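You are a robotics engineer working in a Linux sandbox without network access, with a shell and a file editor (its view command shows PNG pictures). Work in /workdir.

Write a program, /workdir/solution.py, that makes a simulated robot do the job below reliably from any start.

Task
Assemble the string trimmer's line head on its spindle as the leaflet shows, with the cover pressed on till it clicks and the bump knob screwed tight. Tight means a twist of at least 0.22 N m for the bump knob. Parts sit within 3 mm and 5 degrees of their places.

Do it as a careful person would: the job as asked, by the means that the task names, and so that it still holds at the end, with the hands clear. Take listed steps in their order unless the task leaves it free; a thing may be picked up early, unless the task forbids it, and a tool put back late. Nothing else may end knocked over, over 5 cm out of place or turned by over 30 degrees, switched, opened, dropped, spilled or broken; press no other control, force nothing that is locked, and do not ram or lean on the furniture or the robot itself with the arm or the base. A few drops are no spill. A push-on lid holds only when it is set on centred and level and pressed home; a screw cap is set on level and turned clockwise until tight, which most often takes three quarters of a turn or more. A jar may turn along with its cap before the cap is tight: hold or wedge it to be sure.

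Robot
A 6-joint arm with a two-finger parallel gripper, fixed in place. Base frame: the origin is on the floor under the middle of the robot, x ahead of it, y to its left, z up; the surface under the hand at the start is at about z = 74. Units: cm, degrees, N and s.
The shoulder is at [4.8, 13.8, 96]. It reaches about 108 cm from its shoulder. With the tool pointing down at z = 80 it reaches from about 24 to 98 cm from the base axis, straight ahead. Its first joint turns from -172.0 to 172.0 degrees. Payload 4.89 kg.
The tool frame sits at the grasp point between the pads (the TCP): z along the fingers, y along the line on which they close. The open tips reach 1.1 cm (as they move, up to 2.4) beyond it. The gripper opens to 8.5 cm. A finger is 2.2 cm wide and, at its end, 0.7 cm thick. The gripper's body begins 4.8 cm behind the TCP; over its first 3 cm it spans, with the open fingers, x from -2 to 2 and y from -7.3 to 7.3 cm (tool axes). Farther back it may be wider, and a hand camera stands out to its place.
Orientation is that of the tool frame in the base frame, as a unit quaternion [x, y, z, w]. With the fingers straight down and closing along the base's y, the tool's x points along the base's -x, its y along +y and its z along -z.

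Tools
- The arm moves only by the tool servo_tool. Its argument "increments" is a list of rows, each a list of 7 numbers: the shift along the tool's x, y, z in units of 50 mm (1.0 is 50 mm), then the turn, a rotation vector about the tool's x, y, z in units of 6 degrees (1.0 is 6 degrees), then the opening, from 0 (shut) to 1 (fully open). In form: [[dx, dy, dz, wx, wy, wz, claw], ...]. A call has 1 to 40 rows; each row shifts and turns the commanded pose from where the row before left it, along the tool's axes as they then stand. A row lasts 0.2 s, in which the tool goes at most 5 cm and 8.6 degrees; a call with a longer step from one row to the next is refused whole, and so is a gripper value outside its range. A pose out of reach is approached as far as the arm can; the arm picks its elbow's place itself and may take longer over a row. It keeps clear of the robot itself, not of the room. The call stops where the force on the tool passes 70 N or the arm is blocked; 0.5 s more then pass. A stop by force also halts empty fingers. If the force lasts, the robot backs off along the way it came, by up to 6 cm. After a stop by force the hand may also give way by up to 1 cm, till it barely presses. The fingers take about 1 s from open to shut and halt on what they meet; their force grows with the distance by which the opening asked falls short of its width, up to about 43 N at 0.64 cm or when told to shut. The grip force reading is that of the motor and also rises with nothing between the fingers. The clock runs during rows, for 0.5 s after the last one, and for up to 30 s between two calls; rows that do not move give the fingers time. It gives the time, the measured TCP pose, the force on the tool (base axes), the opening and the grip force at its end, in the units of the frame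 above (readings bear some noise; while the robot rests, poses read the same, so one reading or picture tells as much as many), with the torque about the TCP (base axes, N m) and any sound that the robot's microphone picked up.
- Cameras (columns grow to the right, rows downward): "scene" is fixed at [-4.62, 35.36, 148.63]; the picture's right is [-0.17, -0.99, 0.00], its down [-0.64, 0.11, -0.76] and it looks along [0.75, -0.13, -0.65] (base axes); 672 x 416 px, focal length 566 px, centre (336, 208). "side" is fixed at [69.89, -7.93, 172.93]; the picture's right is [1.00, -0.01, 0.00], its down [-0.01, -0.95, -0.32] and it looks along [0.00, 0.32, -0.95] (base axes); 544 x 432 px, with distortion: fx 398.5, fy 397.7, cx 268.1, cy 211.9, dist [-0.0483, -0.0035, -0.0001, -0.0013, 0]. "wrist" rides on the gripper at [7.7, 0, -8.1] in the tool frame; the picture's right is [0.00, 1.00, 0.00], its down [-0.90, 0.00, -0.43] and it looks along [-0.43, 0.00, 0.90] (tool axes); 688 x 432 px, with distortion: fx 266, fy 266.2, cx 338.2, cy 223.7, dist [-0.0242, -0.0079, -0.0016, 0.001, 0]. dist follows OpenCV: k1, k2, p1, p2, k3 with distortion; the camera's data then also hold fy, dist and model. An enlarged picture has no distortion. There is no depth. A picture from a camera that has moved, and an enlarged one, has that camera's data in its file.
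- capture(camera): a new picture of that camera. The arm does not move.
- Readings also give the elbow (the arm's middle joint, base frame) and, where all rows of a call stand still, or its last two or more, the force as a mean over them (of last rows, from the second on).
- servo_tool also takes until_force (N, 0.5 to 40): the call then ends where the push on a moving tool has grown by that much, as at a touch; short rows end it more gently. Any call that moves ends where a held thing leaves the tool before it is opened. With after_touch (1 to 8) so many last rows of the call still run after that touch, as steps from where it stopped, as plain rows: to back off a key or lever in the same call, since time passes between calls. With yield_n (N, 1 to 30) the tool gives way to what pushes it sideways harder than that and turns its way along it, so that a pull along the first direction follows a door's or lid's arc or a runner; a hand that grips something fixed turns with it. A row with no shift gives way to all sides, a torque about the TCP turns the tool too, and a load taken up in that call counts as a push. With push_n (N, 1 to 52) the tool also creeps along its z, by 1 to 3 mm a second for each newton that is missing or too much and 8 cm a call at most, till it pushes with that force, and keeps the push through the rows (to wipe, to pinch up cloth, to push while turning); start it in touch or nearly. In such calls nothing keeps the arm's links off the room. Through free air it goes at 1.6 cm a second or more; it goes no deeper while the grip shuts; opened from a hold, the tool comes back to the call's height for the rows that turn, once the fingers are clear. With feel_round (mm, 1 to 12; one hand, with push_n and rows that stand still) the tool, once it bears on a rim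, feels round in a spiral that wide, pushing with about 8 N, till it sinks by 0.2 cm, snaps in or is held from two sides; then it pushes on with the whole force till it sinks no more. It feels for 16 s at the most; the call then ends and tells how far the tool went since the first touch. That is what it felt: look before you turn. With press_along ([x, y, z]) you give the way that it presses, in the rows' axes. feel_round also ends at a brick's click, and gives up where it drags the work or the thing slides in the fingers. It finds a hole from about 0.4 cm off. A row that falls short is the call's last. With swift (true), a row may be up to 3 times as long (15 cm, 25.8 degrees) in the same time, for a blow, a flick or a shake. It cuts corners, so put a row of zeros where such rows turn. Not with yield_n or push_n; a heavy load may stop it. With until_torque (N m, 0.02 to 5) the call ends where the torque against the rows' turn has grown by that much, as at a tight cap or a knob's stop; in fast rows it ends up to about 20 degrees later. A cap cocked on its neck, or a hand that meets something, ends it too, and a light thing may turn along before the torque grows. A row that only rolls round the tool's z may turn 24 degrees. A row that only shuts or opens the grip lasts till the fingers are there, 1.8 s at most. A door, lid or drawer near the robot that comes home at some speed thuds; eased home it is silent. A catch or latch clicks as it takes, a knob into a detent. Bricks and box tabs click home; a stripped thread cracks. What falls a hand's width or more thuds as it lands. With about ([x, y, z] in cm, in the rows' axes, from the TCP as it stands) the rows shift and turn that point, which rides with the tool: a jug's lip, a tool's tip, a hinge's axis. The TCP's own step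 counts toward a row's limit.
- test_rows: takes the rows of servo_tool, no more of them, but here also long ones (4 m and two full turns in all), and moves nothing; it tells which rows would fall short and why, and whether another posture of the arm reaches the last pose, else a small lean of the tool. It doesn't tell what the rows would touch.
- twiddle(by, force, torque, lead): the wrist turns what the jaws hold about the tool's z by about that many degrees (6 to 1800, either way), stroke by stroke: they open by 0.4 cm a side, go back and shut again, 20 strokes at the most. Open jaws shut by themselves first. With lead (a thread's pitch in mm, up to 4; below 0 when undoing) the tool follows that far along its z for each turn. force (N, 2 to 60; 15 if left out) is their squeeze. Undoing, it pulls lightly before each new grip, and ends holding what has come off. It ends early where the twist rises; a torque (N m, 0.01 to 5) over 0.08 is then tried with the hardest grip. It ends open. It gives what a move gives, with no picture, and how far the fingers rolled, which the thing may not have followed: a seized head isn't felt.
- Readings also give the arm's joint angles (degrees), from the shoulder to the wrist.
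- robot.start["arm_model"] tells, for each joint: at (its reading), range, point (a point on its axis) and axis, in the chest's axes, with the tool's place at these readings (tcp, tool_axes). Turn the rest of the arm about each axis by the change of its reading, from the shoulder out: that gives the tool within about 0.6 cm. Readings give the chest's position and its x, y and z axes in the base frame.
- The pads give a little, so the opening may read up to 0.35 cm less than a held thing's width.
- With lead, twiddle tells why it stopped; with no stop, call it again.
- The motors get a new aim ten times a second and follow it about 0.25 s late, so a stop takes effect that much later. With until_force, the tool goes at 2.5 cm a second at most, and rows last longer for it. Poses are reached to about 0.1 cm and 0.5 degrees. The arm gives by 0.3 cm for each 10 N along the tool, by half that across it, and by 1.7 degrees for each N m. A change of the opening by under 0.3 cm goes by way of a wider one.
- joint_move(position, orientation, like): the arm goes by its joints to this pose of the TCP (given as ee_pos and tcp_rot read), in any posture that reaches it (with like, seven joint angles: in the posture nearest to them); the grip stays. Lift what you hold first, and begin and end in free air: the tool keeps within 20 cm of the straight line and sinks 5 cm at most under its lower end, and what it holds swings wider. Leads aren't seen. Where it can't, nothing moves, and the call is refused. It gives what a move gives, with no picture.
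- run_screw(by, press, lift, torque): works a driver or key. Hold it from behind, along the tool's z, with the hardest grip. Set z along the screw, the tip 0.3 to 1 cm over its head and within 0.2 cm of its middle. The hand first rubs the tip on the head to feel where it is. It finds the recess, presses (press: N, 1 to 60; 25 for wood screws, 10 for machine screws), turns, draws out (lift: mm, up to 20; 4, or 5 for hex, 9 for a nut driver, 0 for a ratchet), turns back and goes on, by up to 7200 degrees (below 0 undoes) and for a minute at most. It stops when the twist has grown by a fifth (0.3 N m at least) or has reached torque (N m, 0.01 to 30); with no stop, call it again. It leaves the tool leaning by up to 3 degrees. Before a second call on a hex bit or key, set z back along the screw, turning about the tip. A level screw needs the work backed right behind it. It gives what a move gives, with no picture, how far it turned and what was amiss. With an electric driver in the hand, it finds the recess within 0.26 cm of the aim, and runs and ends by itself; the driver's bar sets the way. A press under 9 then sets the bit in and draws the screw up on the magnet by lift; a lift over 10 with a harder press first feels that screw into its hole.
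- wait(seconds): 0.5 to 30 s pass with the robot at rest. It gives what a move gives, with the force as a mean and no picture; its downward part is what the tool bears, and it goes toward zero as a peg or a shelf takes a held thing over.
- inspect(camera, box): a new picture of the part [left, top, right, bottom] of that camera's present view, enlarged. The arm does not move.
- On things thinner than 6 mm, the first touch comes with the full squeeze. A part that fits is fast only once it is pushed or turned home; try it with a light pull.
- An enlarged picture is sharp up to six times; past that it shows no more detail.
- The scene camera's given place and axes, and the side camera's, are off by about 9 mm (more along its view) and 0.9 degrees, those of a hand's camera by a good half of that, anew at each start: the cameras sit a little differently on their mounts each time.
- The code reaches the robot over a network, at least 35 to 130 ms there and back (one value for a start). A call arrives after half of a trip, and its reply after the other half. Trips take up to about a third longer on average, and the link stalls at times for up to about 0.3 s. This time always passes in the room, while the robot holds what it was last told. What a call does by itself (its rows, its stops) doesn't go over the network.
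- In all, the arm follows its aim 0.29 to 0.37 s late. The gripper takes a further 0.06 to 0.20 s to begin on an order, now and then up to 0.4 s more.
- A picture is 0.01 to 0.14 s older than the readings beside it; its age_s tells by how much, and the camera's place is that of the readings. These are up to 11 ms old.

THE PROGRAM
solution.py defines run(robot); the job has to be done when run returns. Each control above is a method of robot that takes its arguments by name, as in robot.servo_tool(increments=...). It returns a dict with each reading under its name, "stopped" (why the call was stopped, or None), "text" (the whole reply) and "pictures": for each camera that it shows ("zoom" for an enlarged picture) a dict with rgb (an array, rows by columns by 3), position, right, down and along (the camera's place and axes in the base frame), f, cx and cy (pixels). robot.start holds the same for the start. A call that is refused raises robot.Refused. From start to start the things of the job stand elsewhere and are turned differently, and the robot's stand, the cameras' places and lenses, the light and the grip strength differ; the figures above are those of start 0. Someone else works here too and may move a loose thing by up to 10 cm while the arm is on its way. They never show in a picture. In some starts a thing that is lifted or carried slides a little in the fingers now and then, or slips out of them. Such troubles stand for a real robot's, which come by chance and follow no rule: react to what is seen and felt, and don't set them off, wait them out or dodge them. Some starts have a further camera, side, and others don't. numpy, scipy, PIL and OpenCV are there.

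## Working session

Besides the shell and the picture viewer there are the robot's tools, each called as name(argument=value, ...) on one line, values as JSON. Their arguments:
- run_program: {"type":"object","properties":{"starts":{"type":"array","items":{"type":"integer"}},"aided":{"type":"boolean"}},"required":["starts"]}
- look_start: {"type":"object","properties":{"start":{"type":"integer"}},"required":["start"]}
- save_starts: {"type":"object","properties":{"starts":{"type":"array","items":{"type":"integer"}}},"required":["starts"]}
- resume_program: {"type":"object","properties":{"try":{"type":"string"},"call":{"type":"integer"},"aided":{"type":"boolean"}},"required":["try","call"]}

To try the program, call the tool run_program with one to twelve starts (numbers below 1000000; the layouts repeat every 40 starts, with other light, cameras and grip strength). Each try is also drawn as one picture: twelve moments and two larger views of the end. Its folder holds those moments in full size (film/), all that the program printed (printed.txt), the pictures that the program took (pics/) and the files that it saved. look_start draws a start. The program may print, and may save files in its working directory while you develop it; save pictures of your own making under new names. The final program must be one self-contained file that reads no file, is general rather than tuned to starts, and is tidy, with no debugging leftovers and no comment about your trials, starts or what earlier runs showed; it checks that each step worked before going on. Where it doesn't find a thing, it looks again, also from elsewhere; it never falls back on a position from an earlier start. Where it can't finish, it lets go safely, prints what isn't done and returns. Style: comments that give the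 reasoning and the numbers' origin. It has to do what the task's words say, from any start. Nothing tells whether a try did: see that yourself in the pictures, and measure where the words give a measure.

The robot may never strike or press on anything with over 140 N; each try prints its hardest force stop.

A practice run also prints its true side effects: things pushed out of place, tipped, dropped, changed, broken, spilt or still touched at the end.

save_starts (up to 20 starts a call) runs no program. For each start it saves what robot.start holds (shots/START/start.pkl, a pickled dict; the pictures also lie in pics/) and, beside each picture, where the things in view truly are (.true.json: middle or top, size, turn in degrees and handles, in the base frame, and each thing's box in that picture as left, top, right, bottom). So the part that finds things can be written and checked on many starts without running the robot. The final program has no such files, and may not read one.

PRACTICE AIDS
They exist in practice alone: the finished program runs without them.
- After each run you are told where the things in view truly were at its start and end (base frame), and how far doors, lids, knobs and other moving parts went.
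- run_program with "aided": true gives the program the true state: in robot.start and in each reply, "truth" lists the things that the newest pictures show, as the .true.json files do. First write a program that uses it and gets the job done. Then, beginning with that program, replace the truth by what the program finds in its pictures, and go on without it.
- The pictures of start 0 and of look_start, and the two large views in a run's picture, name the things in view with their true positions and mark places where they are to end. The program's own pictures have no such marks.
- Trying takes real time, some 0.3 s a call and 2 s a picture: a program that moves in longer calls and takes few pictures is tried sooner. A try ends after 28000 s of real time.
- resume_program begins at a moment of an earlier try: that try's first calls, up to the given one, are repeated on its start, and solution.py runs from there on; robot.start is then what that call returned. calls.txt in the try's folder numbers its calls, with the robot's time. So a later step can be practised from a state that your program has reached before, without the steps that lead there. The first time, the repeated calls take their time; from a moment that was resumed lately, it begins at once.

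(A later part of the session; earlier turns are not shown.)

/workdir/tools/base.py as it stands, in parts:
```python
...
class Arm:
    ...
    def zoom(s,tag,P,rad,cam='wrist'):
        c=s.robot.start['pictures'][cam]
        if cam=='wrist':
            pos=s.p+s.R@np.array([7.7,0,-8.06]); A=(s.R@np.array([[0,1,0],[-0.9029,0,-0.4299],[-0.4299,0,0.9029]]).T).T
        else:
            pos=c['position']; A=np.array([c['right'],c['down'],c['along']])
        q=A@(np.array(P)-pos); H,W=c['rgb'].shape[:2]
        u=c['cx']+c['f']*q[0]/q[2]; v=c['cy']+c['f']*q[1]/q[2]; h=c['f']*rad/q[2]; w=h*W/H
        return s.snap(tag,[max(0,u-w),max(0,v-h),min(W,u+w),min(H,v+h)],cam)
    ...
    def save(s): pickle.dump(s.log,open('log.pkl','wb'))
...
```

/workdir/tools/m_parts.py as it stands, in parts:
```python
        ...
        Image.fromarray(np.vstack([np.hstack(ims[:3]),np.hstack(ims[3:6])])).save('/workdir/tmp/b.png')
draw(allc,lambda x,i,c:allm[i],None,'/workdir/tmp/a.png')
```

```bash
cd /workdir && mkdir -p src && cat > src/10_head.py <<'EOF'
"""Assemble the string trimmer's bump-feed line head on its spindle.

The leaflet's order is: housing (its two floor holes on the drive pins), two
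eyelets (down the grooved slots), spring, spool, cover (pressed till it snaps)
and bump knob (screwed tight).

The fits leave about 0.6 mm of play, while the hand camera sits some 5 mm off
its given place. So the camera is first calibrated on the fixture. After that
each part is located by fitting a wire model to the edges in enlarged pictures:
on the bench, again in the fingers, and once more where it was put.

Units are cm, degrees, N and N m. A pose is a 4 x 4 matrix in the base frame.
The sizes of the parts were measured by such edge fits on close-up pictures.
"""
import cv2
import numpy as np
from scipy import ndimage
from scipy.optimize import least_squares
from scipy.spatial.transform import Rotation

BENCH_Z = 74.0      # as given; the calibration refines it
FULL_OPEN = 8.5
UP = np.array([0.0, 0.0, 1.0])


class Setback(Exception):
    """A step did not work out. The hand is free and it may be tried again."""


# ---------------------------------------------------------------- geometry

def turn(axis, degrees):
    out = np.eye(4)
    out[:3, :3] = Rotation.from_euler(axis, degrees, degrees=True).as_matrix()
    return out


def shift(x=0.0, y=0.0, z=0.0):
    out = np.eye(4)
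    out[:3, 3] = x, y, z
    return out


def upright(x, y, z, yaw=0.0):
    return shift(x, y, z) @ turn("z", yaw)


def nudge(six):
    """The pose for a shift and a rotation vector (radians)."""
    out = shift(*six[:3])
    out[:3, :3] = Rotation.from_rotvec(six[3:6]).as_matrix()
    return out


def inverse(pose):
    return np.linalg.inv(pose)


def apply(pose, points):
    return np.asarray(points, float) @ pose[:3, :3].T + pose[:3, 3]


def rotvec(pose):
    return Rotation.from_matrix(pose[:3, :3]).as_rotvec()


def yaw_of(pose):
    return np.degrees(np.arctan2(pose[1, 0], pose[0, 0]))


def tilt_of(pose):
    return np.degrees(np.arccos(np.clip(pose[2, 2], -1, 1)))


def apart(a, b):
    """Level distance between the origins of two poses."""
    return np.linalg.norm(a[:2, 3] - b[:2, 3])


def blend(a, b, share):
    out = a @ nudge(np.r_[0, 0, 0, share * rotvec(inverse(a) @ b)])
    out[:3, 3] += share * (b[:3, 3] - a[:3, 3])
    return out


def wrap(degrees):
    return (degrees + 180) % 360 - 180


def unit(vectors):
    return vectors / (np.linalg.norm(vectors, axis=-1, keepdims=True) + 1e-12)


def fingers_down(heading, lean=0.0):
    """Tool orientation whose camera faces `heading`; a lean swings the fingers that way."""
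    return turn("z", heading) @ turn("y", 180 - lean)

EOF
cat > src/20_shapes.py <<'EOF'

# ------------------------------------------------------------------ shapes

def arc(radius, z, count, start=0.0, end=360.0, middle=(0.0, 0.0)):
    """Samples of a level circular edge, as rows of point and tangent."""
    a = np.radians(start + (end - start) * (np.arange(count) + 0.5) / count)
    return np.c_[middle[0] + radius * np.cos(a), middle[1] + radius * np.sin(a),
                 np.full(count, z), -np.sin(a), np.cos(a), np.zeros(count)]


def line(a, b, count):
    """Samples of a straight edge, as rows of point and tangent."""
    a, b = np.array(a, float), np.array(b, float)
    along = (np.arange(count)[:, None] + 1) / (count + 1)
    return np.c_[a + along * (b - a), np.tile(unit(b - a), (count, 1))]


class Shape:
    """A rigid thing: solids that hide and collide, and edges that show in pictures.

    rings are (inner radius, outer radius, low z, high z), boxes (low corner, high
    corner). barrels (radius, low z, high z, samples) and the dome (radius, z, rise)
    are curved faces, whose outline depends on the point of view.
    """

    def __init__(self, rings=(), boxes=(), edges=(), barrels=(), dome=None):
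        self.rings, self.boxes = list(rings), np.array(boxes, float).reshape(-1, 2, 3)
        self.edges, self.barrels, self.dome = list(edges), barrels, dome

    def outline(self, eye):
        """The edge samples that can be seen from `eye` (in the shape's frame)."""
        found = list(self.edges)
        bearing, distance = np.arctan2(eye[1], eye[0]), np.hypot(eye[0], eye[1])
        for radius, low, high, count in self.barrels:
            if distance > 1.3 * radius:
                for a in bearing + np.arccos(radius / distance) * np.array([1, -1]):
                    x, y = radius * np.cos(a), radius * np.sin(a)
                    found.append(line((x, y, low), (x, y, high), count))
        if self.dome:
            # A squashed sphere: take the outline on the unit sphere and squash it back.
            radius, z, rise = self.dome
            size = np.array([radius, radius, rise])
            seen_from = (eye - z * UP) / size
            near = 1 / np.linalg.norm(seen_from)
            facing = Rotation.align_vectors([seen_from * near], [UP])[0]
            rim = arc(np.sqrt(1 - near ** 2), near, 48)
            rim = np.c_[facing.apply(rim[:, :3]) * size + z * UP, facing.apply(rim[:, 3:]) * size]
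            found.append(rim[rim[:, 2] > z + 0.25 * rise])
        found = np.vstack(found)
        return found[~self.hides(found[:, :3], eye)]

    def hides(self, points, eye, grown=-0.02):
        """Whether the solids cut the sight lines; shrunk a hair, so as to spare own edges."""
        ray = eye - points + 1e-9
        hidden = np.zeros(len(points), bool)
        for low, high in self.boxes:
            a, b = (low - grown - points) / ray, (high + grown - points) / ray
            enter, leave = np.minimum(a, b).max(1), np.maximum(a, b).min(1)
            hidden |= np.maximum(enter, 0) < np.minimum(leave, 1)
        closest = -(points[:, :2] * ray[:, :2]).sum(1) / (ray[:, :2] ** 2).sum(1)
        for inner, outer, low, high in self.rings:
            a, b = ((z - points[:, 2]) / ray[:, 2] for z in (low - grown, high + grown))
            enter, leave = np.maximum(np.minimum(a, b), 0), np.minimum(np.maximum(a, b), 1)
            first, last, least = (np.linalg.norm((points + t[:, None] * ray)[:, :2], axis=1)
                                  for t in (enter, leave, np.clip(closest, enter, leave)))
            hidden |= ((enter < leave) & (least < outer + grown)
                       & (np.maximum(first, last) > inner - grown))
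        return hidden

    def distance(self, points):
        """How far each point is from the solids (below 0 inside)."""
        radial = np.c_[np.linalg.norm(points[:, :2], axis=1), points[:, 2]]
        beyond = [np.maximum(low - points, points - high) for low, high in self.boxes]
        beyond += [np.maximum((inner or -outer, low) - radial, radial - (outer, high))
                   for inner, outer, low, high in self.rings]
        return np.min([np.linalg.norm(np.maximum(d, 0), axis=1) + np.minimum(d.max(1), 0)
                       for d in beyond], axis=0)


SIDES = (1, -1)
CORNERS = [(s, t) for s in SIDES for t in SIDES]

# The fixture's frame lies on the bench under the spindle. x runs along the plate
# towards the clamp and the leaflet; the two drive pins lie on that axis.
DISC_Z, SPINDLE_Z = 5.0, 10.85
PLATE_FRONT, PLATE_BACK, PLATE_SIDE, PLATE_Z = -5.5, 15.0, 7.0, 0.6


class Fixture(Shape):
    def __init__(self):
        super().__init__(
            rings=[(0, 2.5, 0, 4.5), (0, 3.0, 4.5, 4.95), (0, 0.4, 4.95, SPINDLE_Z - 0.25)],
            boxes=[((PLATE_FRONT, -PLATE_SIDE, 0), (PLATE_BACK, PLATE_SIDE, PLATE_Z)),
                   ((2, -1.8, 0), (16.5, 1.8, 4.4)), ((9.5, -3.4, 0), (13, 3.4, 4.9))],
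            edges=[arc(0.3, SPINDLE_Z, 12)], barrels=[(0.4, DISC_Z + 0.3, 9.3, 12)])

    def outline(self, eye):
        """Of a thin side's two edges only the one against the background is sharp."""
        found = []
        for x, facing in ((PLATE_FRONT, eye[0] < PLATE_FRONT), (PLATE_BACK, eye[0] > PLATE_BACK)):
            z = 0 if facing else PLATE_Z
            found.append(line((x, -PLATE_SIDE, z), (x, PLATE_SIDE, z), 20))
        for side in SIDES:
            y, z = side * PLATE_SIDE, 0 if side * eye[1] > PLATE_SIDE else PLATE_Z
            found.append(line((PLATE_FRONT, y, z), (PLATE_BACK, y, z), 28))
        screws = [(0.35, 0.9, 6, (x, side * 5.8)) for x in (-4.3, 13.8) for side in SIDES]
        for radius, z, count, middle in screws + [(3.0, 4.95, 50, (0, 0))]:
            to_eye = eye[:2] - middle
            bearing = np.degrees(np.arctan2(to_eye[1], to_eye[0]))
            near = np.degrees(np.arccos(min(1, radius / np.linalg.norm(to_eye))))
            found.append(arc(radius, z, count, bearing + near, bearing + 360 - near, middle))
        found = np.vstack(found)
        return np.vstack([found[~self.hides(found[:, :3], eye)], super().outline(eye)])


FIXTURE = Fixture()


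def tip_reach(opening):
    """How far the tips reach beyond the TCP: they swing on 5.75 cm links (1.1 to 2.4 cm)."""
    return np.sqrt(5.75 ** 2 - (opening / 2 - 0.55) ** 2) - 3.32


def hand_shape(opening):
    """Boxes round the pads, finger backs, knuckles, links, body and camera (tool frame)."""
    y, tip = opening / 2, tip_reach(opening)
    half = [((-1.1, y, tip - 3.8), (1.1, y + 0.75, tip)),
            ((-0.8, y + 0.7, tip - 4.5), (0.8, y + 1.45, tip - 0.8)),
            ((-1.95, y + 0.1, tip - 5.8), (1.95, y + 1.5, tip - 3.8)),
            ((-1.4, y + 1.5, tip - 5.8), (1.4, y + 3.2, tip - 4.4)),
            ((-1.95, min(y + 0.1, 1.9), -4.8), (1.95, min(y + 4.0, 7.4), tip - 5.8))]
    mirrored = [((a[0], -b[1], a[2]), (b[0], -a[1], b[2])) for a, b in half]
    return Shape(boxes=half + mirrored + [((-2, -7.3, -9.5), (2, 7.3, -4.8)),
                                          ((-4, -4, -20), (4, 4, -7.8)),
                                          ((4, -2.4, -13), (10.8, 2.4, -7.1))])

EOF
cat > src/30_view.py <<'EOF'

# ---------------------------------------------------------------- pictures

class View:
    """One picture with its camera.

    `mount` corrects the given camera: a shift, a rotation vector and a relative error of
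    the focal length. `screens` are (shape, pose) pairs known to stand in the line of sight.
    """

    def __init__(self, picture, mount=np.zeros(7), screens=()):
        self.rgb = picture["rgb"]
        self.size = np.array(self.rgb.shape[1::-1])
        self.given = shift(*picture["position"])
        axes = np.array([picture["right"], picture["down"], picture["along"]]).T
        self.given[:3, :3] = Rotation.from_matrix(axes).as_matrix()
        self.given_focal = np.array([picture["f"], picture.get("fy", picture["f"])])
        self.centre = np.array([picture["cx"], picture["cy"]]) - 0.5
        self.bulge = picture.get("dist", [0.0])[0]
        self.screens = list(screens)
        self.smooth = cv2.GaussianBlur(self.rgb.astype(np.float32), (0, 0), 0.8)
        self.remount(mount)

    def remount(self, mount):
        self.pose = self.given @ nudge(mount)
        self.focal = self.given_focal * (1 + mount[6])
        self.eye = self.pose[:3, 3]

    def project(self, points):
        local = (np.asarray(points) - self.eye) @ self.pose[:3, :3]
        flat = local[..., :2] / np.maximum(local[..., 2:], 0.1)
        if self.bulge:      # only whole pictures have it, and they serve rough searches only
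            flat = flat * (1 + self.bulge * np.minimum((flat ** 2).sum(-1, keepdims=True), 2.5))
        return flat * self.focal + self.centre

    def on_level(self, pixel, z):
        """Where the sight line through a pixel of an enlarged picture meets a height."""
        ray = self.pose[:3, :3] @ np.r_[(pixel - self.centre) / self.focal, 1]
        return self.eye + ray * (z - self.eye[2]) / ray[2]

    def pixels_per_cm(self, point):
        return self.focal[0] / ((point - self.eye) @ self.pose[:3, 2])

    def shows(self, points):
        """Which points fall inside the picture and behind no screen."""
        pixels = self.project(points)
        shown = ((pixels > 3) & (pixels < self.size - 4)).all(1)
        for shape, pose in self.screens:
            back = inverse(pose)
            shown &= ~shape.hides(apply(back, points), apply(back, self.eye), grown=0.03)
        return shown

    def sample(self, image, pixels):
        return cv2.remap(image, pixels.astype(np.float32), None, cv2.INTER_LINEAR,
                         borderMode=cv2.BORDER_REPLICATE)

    def outline(self, shape, pose):
        """Visible edge points (shape's frame), their pixels and their normals in the picture."""
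        edges = shape.outline(apply(inverse(pose), self.eye))
        edges = edges[self.shows(apply(pose, edges[:, :3]))]
        pixels = self.project(apply(pose, edges[:, :3]))
        along = unit(self.project(apply(pose, edges[:, :3] + 0.01 * edges[:, 3:])) - pixels)
        return edges[:, :3], pixels, along[:, ::-1] * (-1, 1)

    def trace(self, shape, pose, reach):
        """Seek each model edge within `reach` pixels across it.

        Gives the model points, the normals, the pixels found and the colour step there.
        """
        points, pixels, normals = self.outline(shape, pose)
        if not len(points):
            return points, normals, pixels, np.zeros(0)
        steps = np.arange(-np.ceil(reach) - 1, np.ceil(reach) + 1.1, 0.5)
        across = pixels[:, None] + steps[:, None] * normals[:, None]
        along = (normals[:, ::-1] * (1, -1))[:, None]
        colour = np.mean([self.sample(self.smooth, across + k * along) for k in range(-2, 3)], 0)
        slope = np.linalg.norm(colour[:, 2:] - colour[:, :-2], axis=2)
        before, here, after = slope[:, :-2], slope[:, 1:-1], slope[:, 2:]
        steps = steps[2:-2]
        # The root keeps a faint edge in the right place ahead of a strong one beside it.
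        merit = np.sqrt(here) * (here >= before) * (here > after) * np.exp(-(steps / reach) ** 2)
        best = np.arange(len(points)), merit.argmax(1)
        a, b, c = before[best], here[best], after[best]
        offset = steps[best[1]] + 0.5 * np.clip(0.5 * (a - c) / (a - 2 * b + c - 1e-6), -1, 1)
        return points, normals, pixels + offset[:, None] * normals, b * (merit[best] > 0)

    def edge_maps(self, scale):
        """For 12 directions of the normal: how surely such an edge lies within a pixel (0..1)."""
        small = cv2.resize(self.smooth, None, fx=scale, fy=scale, interpolation=cv2.INTER_AREA)
        gx, gy = (cv2.Scharr(small, cv2.CV_32F, *order) / 32 for order in ((1, 0), (0, 1)))
        xx, yy, xy = (gx * gx).sum(2), (gy * gy).sum(2), (gx * gy).sum(2)
        strength, angle = np.sqrt(xx + yy), 0.5 * np.arctan2(2 * xy, xx - yy)
        # A soft shadow is as steep as its surroundings; a true edge stands out from them.
        around = cv2.GaussianBlur(strength, (0, 0), 2.5)
        sure = np.clip(strength / (0.8 * around + 1.5 + np.median(strength)) - 0.6, 0, 1)
        cross = cv2.getStructuringElement(cv2.MORPH_CROSS, (3, 3))
        return [cv2.dilate(sure * np.cos(angle - k * np.pi / 12) ** 16, cross) for k in range(12)]


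def match(view, shape, guesses, radius, grain):
    """Slide each guessed pose up to `radius` over the picture, in steps of about `grain` cm.

    Gives the best pose, kept at its height, and the share of its outline that lies on edges.
    """
    per_cm = view.pixels_per_cm(guesses[0][:3, 3])
    scale = min(1.0, 1 / (grain * per_cm))
    span = int(np.ceil(radius * per_cm * scale))
    maps = [np.pad(m, span + 1) for m in view.edge_maps(scale)]
    best, best_score = guesses[0], 0.0
    for guess in guesses:
        points, pixels, normals = view.outline(shape, guess)
        if len(points) < 20:
            continue
        corners = np.rint((pixels + 0.5) * scale + 0.5).astype(int)
        kinds = np.rint(np.arctan2(normals[:, 1], normals[:, 0]) * 12 / np.pi).astype(int) % 12
        score = sum(maps[k][v:v + 2 * span + 1, u:u + 2 * span + 1]
                    for (u, v), k in zip(corners, kinds)) / len(points)
        score = cv2.GaussianBlur(score, (3, 3), 0.5)
        if score.max() > best_score:
            row, column = np.unravel_index(score.argmax(), score.shape)
            middle = apply(guess, points.mean(0))
            pixel = view.project(middle) + (np.array([column, row]) - span) / scale
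            best = shift(*view.on_level(pixel, middle[2]) - middle) @ guess
            best_score = score.max()
    return best, best_score


FAINTEST_EDGE = 2.5     # colour levels a pixel; the grain of the smoothed pictures stays below


def misses(view, pose, traced):
    """Pixels by which the model edges, at this pose, miss the traced ones."""
    points, normals, pixels, strength = traced
    off = ((view.project(apply(pose, points)) - pixels) * normals).sum(1)
    return off[strength > FAINTEST_EDGE]


def refine(views, shape, pose, leeway, reaches=(0.25, 0.12, 0.06), axes=None):
    """Fit the pose to the edges, which are sought within shrinking reaches (cm).

    `leeway` gives, for the three shifts (cm) and turns (degrees) along `axes` (a pose;
    the base's axes at the shape by default), how far it may plausibly be off; 0 fixes it.
    Gives the pose and the share of the outline that was found.
    """
    axes = shift(*pose[:3, 3]) if axes is None else axes
    leeway = np.r_[leeway[:3], np.radians(leeway[3:])]
    free = np.eye(6)[leeway > 0] * leeway
    local = inverse(axes) @ pose
    change = np.zeros(len(free))

    def moved(by):
        return axes @ nudge(by @ free) @ local

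    for reach in reaches:
        spans = [max(2.0, reach * view.pixels_per_cm(pose[:3, 3])) for view in views]
        traced = [view.trace(shape, moved(change), span) for view, span in zip(views, spans)]

        def residuals(by):
            at = moved(by)
            off = np.concatenate([3 * misses(view, at, edges) / span
                                  for view, edges, span in zip(views, traced, spans)])
            return np.r_[np.sign(off) * np.sqrt(np.log1p(off ** 2)), by]    # Cauchy's loss

        change = least_squares(residuals, change, method="lm", max_nfev=200).x
    hits = sum((abs(misses(view, moved(change), edges)) < 0.6 * span).sum()
               for view, edges, span in zip(views, traced, spans))
    return moved(change), hits / max(20, sum(len(edges[0]) for edges in traced))

EOF
cat > src/40_arm.py <<'EOF'

# --------------------------------------------------------------------- arm

class Arm:
    """Moves the tool to poses, by way of servo_tool's relative rows."""

    def __init__(self, robot):
        self.robot = robot
        self.heard = []
        self.note(robot.start)
        self.aim = self.pose
        self.opening = min(FULL_OPEN, self.width)
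        # Link lengths from the arm's own description, measured in the plane of the arm.
        model = robot.start["arm_model"]
        base, _, _, elbow, wrist, _, _ = np.array(model["point"])
        normal, outward = np.array(model["axis"][1]), -np.array(model["axis"][5])
        to_tool = np.array(model["tcp"]) - wrist
        self.shoulder = base + robot.start["chest position"]
        self.stretch = sum(np.linalg.norm(np.cross(link, normal))
                           for link in (elbow - base, wrist - elbow))
        self.wrist_link = to_tool @ outward
        self.tool_link = (np.array(model["tcp"]) - model["point"][5]) @ model["axis"][6]
        self.side_step = (np.array(model["point"][5]) - base) @ normal

    def note(self, reply):
        self.reply = reply
        self.pose = shift(*reply["ee_pos"])
        self.pose[:3, :3] = Rotation.from_quat(reply["tcp_rot"]).as_matrix()
        self.width = reply["gripper_width"]
        if "heard" in reply:
            self.heard.append(str(reply["heard"]))

    def bearing(self, point):
        """The first joint's angle with the wrist over this point."""
        x, y = np.asarray(point[:2]) - self.shoulder[:2]
        return np.degrees(np.arctan2(y, x) - np.arcsin(min(1, self.side_step / np.hypot(x, y))))

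    def posture(self, pose):
        """First joint, last joint and the distance from shoulder to wrist for a tool pose."""
        centre = apply(pose, (0, 0, -self.tool_link))
        first = self.bearing(centre)
        normal = turn("z", first)[:3, 1]
        inward = unit(np.cross(normal, pose[:3, 2]))
        roll = np.degrees(np.arctan2(-inward @ pose[:3, 1], inward @ pose[:3, 0]))
        wrist = centre + self.wrist_link * inward - self.side_step * normal
        return first, roll, np.linalg.norm(wrist - self.shoulder)

    def reaches(self, pose):
        """With a margin: the last joint ends at 175 degrees, and a straight elbow is slow."""
        _, roll, stretch = self.posture(pose)
        return abs(roll) < 168 and 22 < stretch < self.stretch - 1.0

    def rows(self, targets, step):
        """Rows of at most `step` cm and 7 degrees (the limit is 8.6) through the targets."""
        rows, last = [], self.aim
        for target in targets:
            # The wrist cannot roll past its end, so the heading may have to go the long way.
            (first0, roll0, _), (first1, roll1, _) = self.posture(last), self.posture(target)
            swing = (first1 - roll1) - (first0 - roll0)
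            start, unswung = last, target.copy()
            unswung[:3, :3] = (turn("z", -swing) @ target)[:3, :3]
            angle = abs(swing) + np.degrees(np.linalg.norm(rotvec(inverse(start) @ unswung)))
            length = np.linalg.norm(target[:3, 3] - start[:3, 3])
            count = int(max(length / step, angle / 7)) + 1
            for share in np.arange(1, count + 1) / count:
                pose = blend(start, unswung, share)
                pose[:3, :3] = (turn("z", share * swing) @ pose)[:3, :3]
                change = inverse(last) @ pose
                rows.append([*change[:3, 3] / 5, *np.degrees(rotvec(change)) / 6])
                last = pose
        return rows

    def send(self, rows, **options):
        """Run rows at the present opening; tells why they were cut short, or None."""
        rows = [[*map(float, row), float(self.opening / FULL_OPEN)] for row in rows]
        for first in range(0, len(rows), 40):
            self.note(self.robot.servo_tool(increments=rows[first:first + 40], **options))
            if self.reply["stopped"] or "out of reach" in self.reply["text"]:
                return self.reply["stopped"] or "out of reach"
        return None

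    def move(self, *targets, step=3.5, **options):
        """Go through the targets; tells why the move was cut short, or None."""
        rest = [] if options else [np.zeros(6)]     # the arm follows a third of a second late
        cut = self.send(self.rows(targets, step) + rest, **options)
        # Rows count from the commanded pose, which is not reported. The tool scatters by
        # 0.1 cm round it, so half of what is missed is put down to the aim; a stop resets it.
        self.aim = blend(targets[-1], self.pose, 1.0 if cut else 0.5)
        return cut

    def settle(self, target, within=0.05, tries=6):
        """Repeat a short move till the reading agrees, since single moves scatter."""
        for _ in range(tries):
            if apart(self.pose, target) < within and abs(self.pose[2, 3] - target[2, 3]) < 0.1:
                break
            self.move(target, step=1.0)

    def grip(self, opening):
        self.opening = min(opening, FULL_OPEN)
        self.send([np.zeros(6)])

EOF
cat > tools/lib.py <<'EOF'
import glob, sys, pickle, json, os
import numpy as np
from PIL import Image
np.set_printoptions(precision=3,suppress=True,linewidth=180)
SRC=''.join(open(f).read() for f in sorted(glob.glob('/workdir/src/[0-9]*.py')))
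open('/workdir/tmp/_all.py','w').write(SRC)
exec(compile(SRC,'/workdir/tmp/_all.py','exec'))
def shots():
    for i in sorted(int(x) for x in os.listdir('/workdir/shots')):
        s=pickle.load(open(f'/workdir/shots/{i}/start.pkl','rb')); th={}
        for f in glob.glob(f'/workdir/shots/{i}/pics/*.true.json'):
            for t in json.load(open(f))['things']: th[(t['name'],tuple(t['centre']))]=t
        yield i,s,list(th.values())
def overlay(view,items,text=''):
    im=view.rgb.copy()
    for shape,pose in items:
        for u in view.outline(shape,pose)[1]: cv2.circle(im,(int(u[0]*16),int(u[1]*16)),14,(255,0,255),-1,cv2.LINE_AA,4)
    cv2.putText(im,text,(4,22),0,0.8,(0,0,0),4); cv2.putText(im,text,(4,22),0,0.8,(0,255,255),2)
    return im
def sheet(ims,cols,w,out='/workdir/tmp/a.png'):
    ims=[cv2.resize(i,(w,int(w*i.shape[0]/i.shape[1])),interpolation=cv2.INTER_AREA) for i in ims]; h=min(max(i.shape[0] for i in ims),int(w*1.1))
    M=np.zeros((h*((len(ims)+cols-1)//cols),w*cols,3),np.uint8)
    for k,i in enumerate(ims): i=i[:h]; M[k//cols*h:k//cols*h+i.shape[0],k%cols*w:k%cols*w+w]=i
    Image.fromarray(M).save(out)
EOF
cat > src/35_find.py <<'EOF'

def plate_guesses(view):
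    """Poses at which a whole picture, laid flat on the bench, shows a plate-sized green patch."""
    cell, corner = 0.5, np.array([-60.0, -115.0])       # the map spans the arm's reach
    grid = np.stack(np.mgrid[0:360, 0:460], -1) * cell + corner
    points = np.dstack([grid, np.full(grid.shape[:2], BENCH_Z + PLATE_Z)])
    pixels = view.project(points)
    red, green, blue = view.sample(view.smooth, pixels).transpose(2, 0, 1) + 4
    # Bench and walls are reddish, the robot's caps bluish, and the housing's green lacks blue.
    patch = (green > 1.12 * red) & (green > 1.03 * blue) & (blue > 0.5 * green)
    patch = (patch & ((pixels > 0) & (pixels < view.size - 1)).all(2)).astype(np.float32)
    offsets = np.stack(np.mgrid[-34:35, -34:35], -1) * cell
    half = np.array([(PLATE_BACK - PLATE_FRONT) / 2, PLATE_SIDE])
    yaws = np.arange(0, 180, 6)
    scores = []
    for yaw in yaws:
        outside = (abs(offsets @ turn("z", yaw)[:2, :2]) - half).max(2)
        border, surround = (outside < 0) & (outside > -3), (outside > 0.5) & (outside < 3.5)
        scores.append(cv2.filter2D(patch, -1, border / border.sum() - surround / surround.sum()))
    best = np.max(scores, 0)
    guesses = []
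    for i, j in np.argwhere((best == ndimage.maximum_filter(best, 31)) & (best > 0.2)):
        middle = upright(*grid[i, j], BENCH_Z, yaws[np.argmax([s[i, j] for s in scores])])
        if middle[:2, 0] @ grid[i, j] < 0:      # the spindle's end faces the robot
            middle = middle @ turn("z", 180)
        guesses.append((best[i, j], middle @ shift(-(PLATE_BACK + PLATE_FRONT) / 2)))
    return guesses

EOF
cat > tools/t_plate.py <<'EOF'
exec(open('/workdir/tools/lib.py').read())
ims=[];out={}
for i,s,th in shots():
    txt=''
    for cam in ('scene','side','wrist'):
        if cam not in s['pictures']: txt+=' | none'; continue
        v=View(s['pictures'][cam]); g=sorted(plate_guesses(v),key=lambda x:-x[0])
        txt+=' | '+cam[:2]+' '+','.join(f'{x[0]:.2f}' for x in g[:3])
        if g:
            p,sc=match(v,FIXTURE,[g[0][1]@turn('z',a) for a in range(-12,13,3)],4,0.2)
            p,q=refine([v],FIXTURE,p,(2,2,1,0,0,10),(0.6,0.3))
            txt+=f' ({p[0,3]:.0f},{p[1,3]:.0f},{yaw_of(p):.0f}) {sc:.2f} {q:.2f}'
            if cam=='scene': out[i]=p
    print(i,txt)
pickle.dump(out,open('/workdir/tmp/fix.pkl','wb'))
EOF
time python3 tools/t_plate.py
```

```text
0  | sc 0.66,0.31 (69,27,45) 0.77 0.91 | si 0.73,0.22 (68,28,45) 0.83 1.00 | wr 0.71 (68,28,45) 0.62 0.91
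1  | sc 0.69 (69,27,44) 0.63 0.96 | si 0.51,0.51 (68,26,45) 0.79 0.97 | wr 0.58 (68,25,45) 0.70 0.74
2  | sc 0.60 (66,23,45) 0.55 0.95 | si 0.58 (64,25,45) 0.65 0.95 | wr 0.38 (65,24,47) 0.52 0.77
3  | sc 0.47 (33,63,90) 0.70 0.89 | si 0.25 (12,66,4) 0.13 0.30 | wr 0.45,0.31 (21,63,93) 0.27 0.42
4  | sc 0.54 (38,69,90) 0.72 0.95 | si 0.20 (3,70,178) 0.23 0.51 | wr 0.67 (39,67,89) 0.69 0.63
5  | sc 0.55 (57,33,45) 0.69 0.94 | si 0.70,0.33 (57,31,45) 0.72 0.97 | wr 0.62 (58,32,45) 0.69 0.44
6  | sc 0.49 (28,58,91) 0.71 0.94 | si 0.53,0.26 (30,57,90) 0.82 0.99 | wr 
7  | sc 0.59,0.31 (75,28,45) 0.67 0.97 | si 0.66,0.66,0.34 (75,27,45) 0.79 0.93 | wr 0.65 (75,27,45) 0.65 0.94
8  | sc 0.63,0.25,0.25 (70,26,44) 0.62 0.91 | si 0.69,0.41 (68,27,45) 0.82 0.98 | wr 0.73,0.20,0.20 (68,28,44) 0.70 0.86
9  | sc 0.55,0.24,0.24 (62,37,45) 0.73 0.93 | si 0.78 (61,33,45) 0.73 0.98 | wr 0.57 (62,35,45) 0.62 0.89
10  | sc 0.59,0.59 (28,63,90) 0.68 0.98 | si 0.72,0.26,0.22 (29,63,90) 0.82 0.98 | wr 0.50 (29,63,90) 0.78 0.95
11  | sc 0.66,0.21 (30,58,90) 0.73 0.97 | si  | wr 0.55 (28,58,90) 0.67 0.95
12  | sc 0.56,0.24 (71,39,46) 0.63 0.97 | si 0.25 (40,64,-17) 0.15 0.41 | wr 0.51 (72,37,45) 0.72 0.90
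13  | sc 0.61,0.36 (68,37,45) 0.62 0.84 | si 0.59 (68,35,45) 0.76 0.96 | wr 0.42 (69,35,45) 0.72 0.94
14  | sc 0.63,0.36 (58,-8,-0) 0.70 0.95 | si 0.70,0.23,0.23 (57,-9,0) 0.75 0.95 | wr 0.63,0.44,0.44 (58,-8,-0) 0.68 0.93
15  | sc 0.51,0.51 (34,63,90) 0.67 0.94 | si 0.67,0.24,0.22 (34,64,90) 0.69 0.98 | wr 0.52 (34,63,90) 0.64 0.86
16  | sc 0.62,0.20 (73,33,45) 0.61 0.96 | si 0.66,0.43 (72,32,46) 0.82 1.00 | wr 0.60 (72,31,44) 0.73 0.86
17  | sc 0.63,0.23 (67,35,45) 0.59 0.95 | si 0.54,0.27,0.22 (68,34,45) 0.81 0.98 | wr 0.63,0.27,0.21 (69,35,45) 0.64 0.86
18  | sc 0.63 (28,67,90) 0.73 0.96 | si 0.65 (30,68,90) 0.70 0.97 | wr 
19  | sc 0.58 (25,69,91) 0.67 0.95 | si 0.32,0.31 (24,68,90) 0.85 0.99 | wr 0.46 (25,65,94) 0.55 0.56
40  | sc 0.60,0.25,0.24 (70,28,45) 0.77 0.96 | si 0.65,0.26 (68,28,45) 0.81 0.99 | wr 0.53 (69,28,44) 0.72 0.95
41  | sc 0.52 (68,27,45) 0.68 0.95 | si 0.25 (54,46,94) 0.19 0.47 | wr 0.54 (69,27,46) 0.73 0.97
42  | sc 0.63 (64,23,44) 0.65 0.91 | si 0.49,0.27 (66,23,45) 0.82 0.97 | wr 0.60,0.34,0.29 (65,24,45) 0.63 0.92
43  | sc 0.69 (36,63,90) 0.66 0.96 | si 0.22 (13,65,1) 0.11 0.35 | wr 0.57 (34,63,91) 0.62 0.84
44  | sc 0.70 (38,68,89) 0.71 0.93 | si 0.45,0.29,0.27 (-12,-25,-142) 0.22 0.24 | wr 0.22 (40,66,93) 0.92 0.48
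45  | sc 0.60,0.28 (58,33,45) 0.79 0.92 | si 0.33,0.30,0.29 (58,2,-3) 0.19 0.36 | wr 0.32,0.32,0.32 (58,31,45) 0.74 0.99
46  | sc 0.61,0.33,0.33 (28,58,90) 0.69 0.98 | si 0.24 (-2,71,167) 0.22 0.48 | wr 0.75,0.22 (29,57,90) 0.72 0.97
47  | sc 0.41 (75,26,45) 0.73 0.92 | si 0.57,0.34,0.23 (76,27,45) 0.73 0.96 | wr 0.40,0.31 (76,28,45) 0.61 0.81
48  | sc 0.60,0.20,0.20 (69,25,44) 0.68 0.95 | si 0.62,0.41 (69,28,45) 0.80 1.00 | wr 0.55 (68,28,45) 0.54 0.87
49  | sc 0.51 (61,37,45) 0.72 0.96 | si 0.20 (56,52,-50) 0.27 0.55 | wr 0.54 (62,34,45) 0.71 0.90
50  | sc 0.69 (27,64,90) 0.73 0.92 | si 0.38,0.28,0.25 (28,64,90) 0.45 0.71 | wr 0.75 (29,63,89) 0.80 0.99
51  | sc 0.55,0.33,0.33 (29,58,90) 0.67 0.93 | si 0.42,0.27 (31,58,90) 0.75 0.97 | wr 0.53,0.43,0.40 (29,58,89) 0.66 0.92
52  | sc 0.66 (72,39,44) 0.64 0.95 | si 0.44,0.24,0.24 (71,38,45) 0.74 0.96 | wr 0.50 (72,38,46) 0.53 0.72
53  | sc 0.44 (69,36,45) 0.58 0.85 | si 0.57,0.27 (69,34,44) 0.72 0.98 | wr 0.48 (69,33,45) 0.63 0.87
54  | sc 0.58,0.28 (61,-7,-0) 0.62 0.90 | si 0.49,0.28 (58,-9,0) 0.73 0.96 | wr 0.71,0.47 (58,-9,0) 0.69 0.93
55  | sc 0.47,0.36 (35,62,90) 0.70 0.92 | si 0.32,0.27,0.20 (34,62,90) 0.76 0.99 | wr 0.38,0.29 (32,62,8) 0.35 0.56
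56  | sc 0.49,0.21,0.21 (71,32,45) 0.68 0.90 | si 0.67,0.42 (72,32,45) 0.80 0.99 | wr 0.49 (72,32,45) 0.65 0.94
57  | sc 0.55,0.26 (69,34,45) 0.62 0.86 | si 0.76,0.31,0.26 (68,34,44) 0.72 0.96 | wr 0.50 (69,33,46) 0.72 0.61
58  | sc 0.55,0.55,0.34 (29,70,89) 0.75 0.95 | si 0.33,0.26,0.24 (10,70,13) 0.22 0.44 | wr 0.22,0.21,0.21 (29,68,90) 0.51 0.68
59  | sc 0.58,0.30 (24,67,90) 0.69 0.97 | si 0.68 (23,68,90) 0.74 0.97 | wr 0.29,0.20,0.20 (22,67,-9) 0.32 0.53
real	0m57.115s
user	0m55.510s
sys	0m1.502s
```

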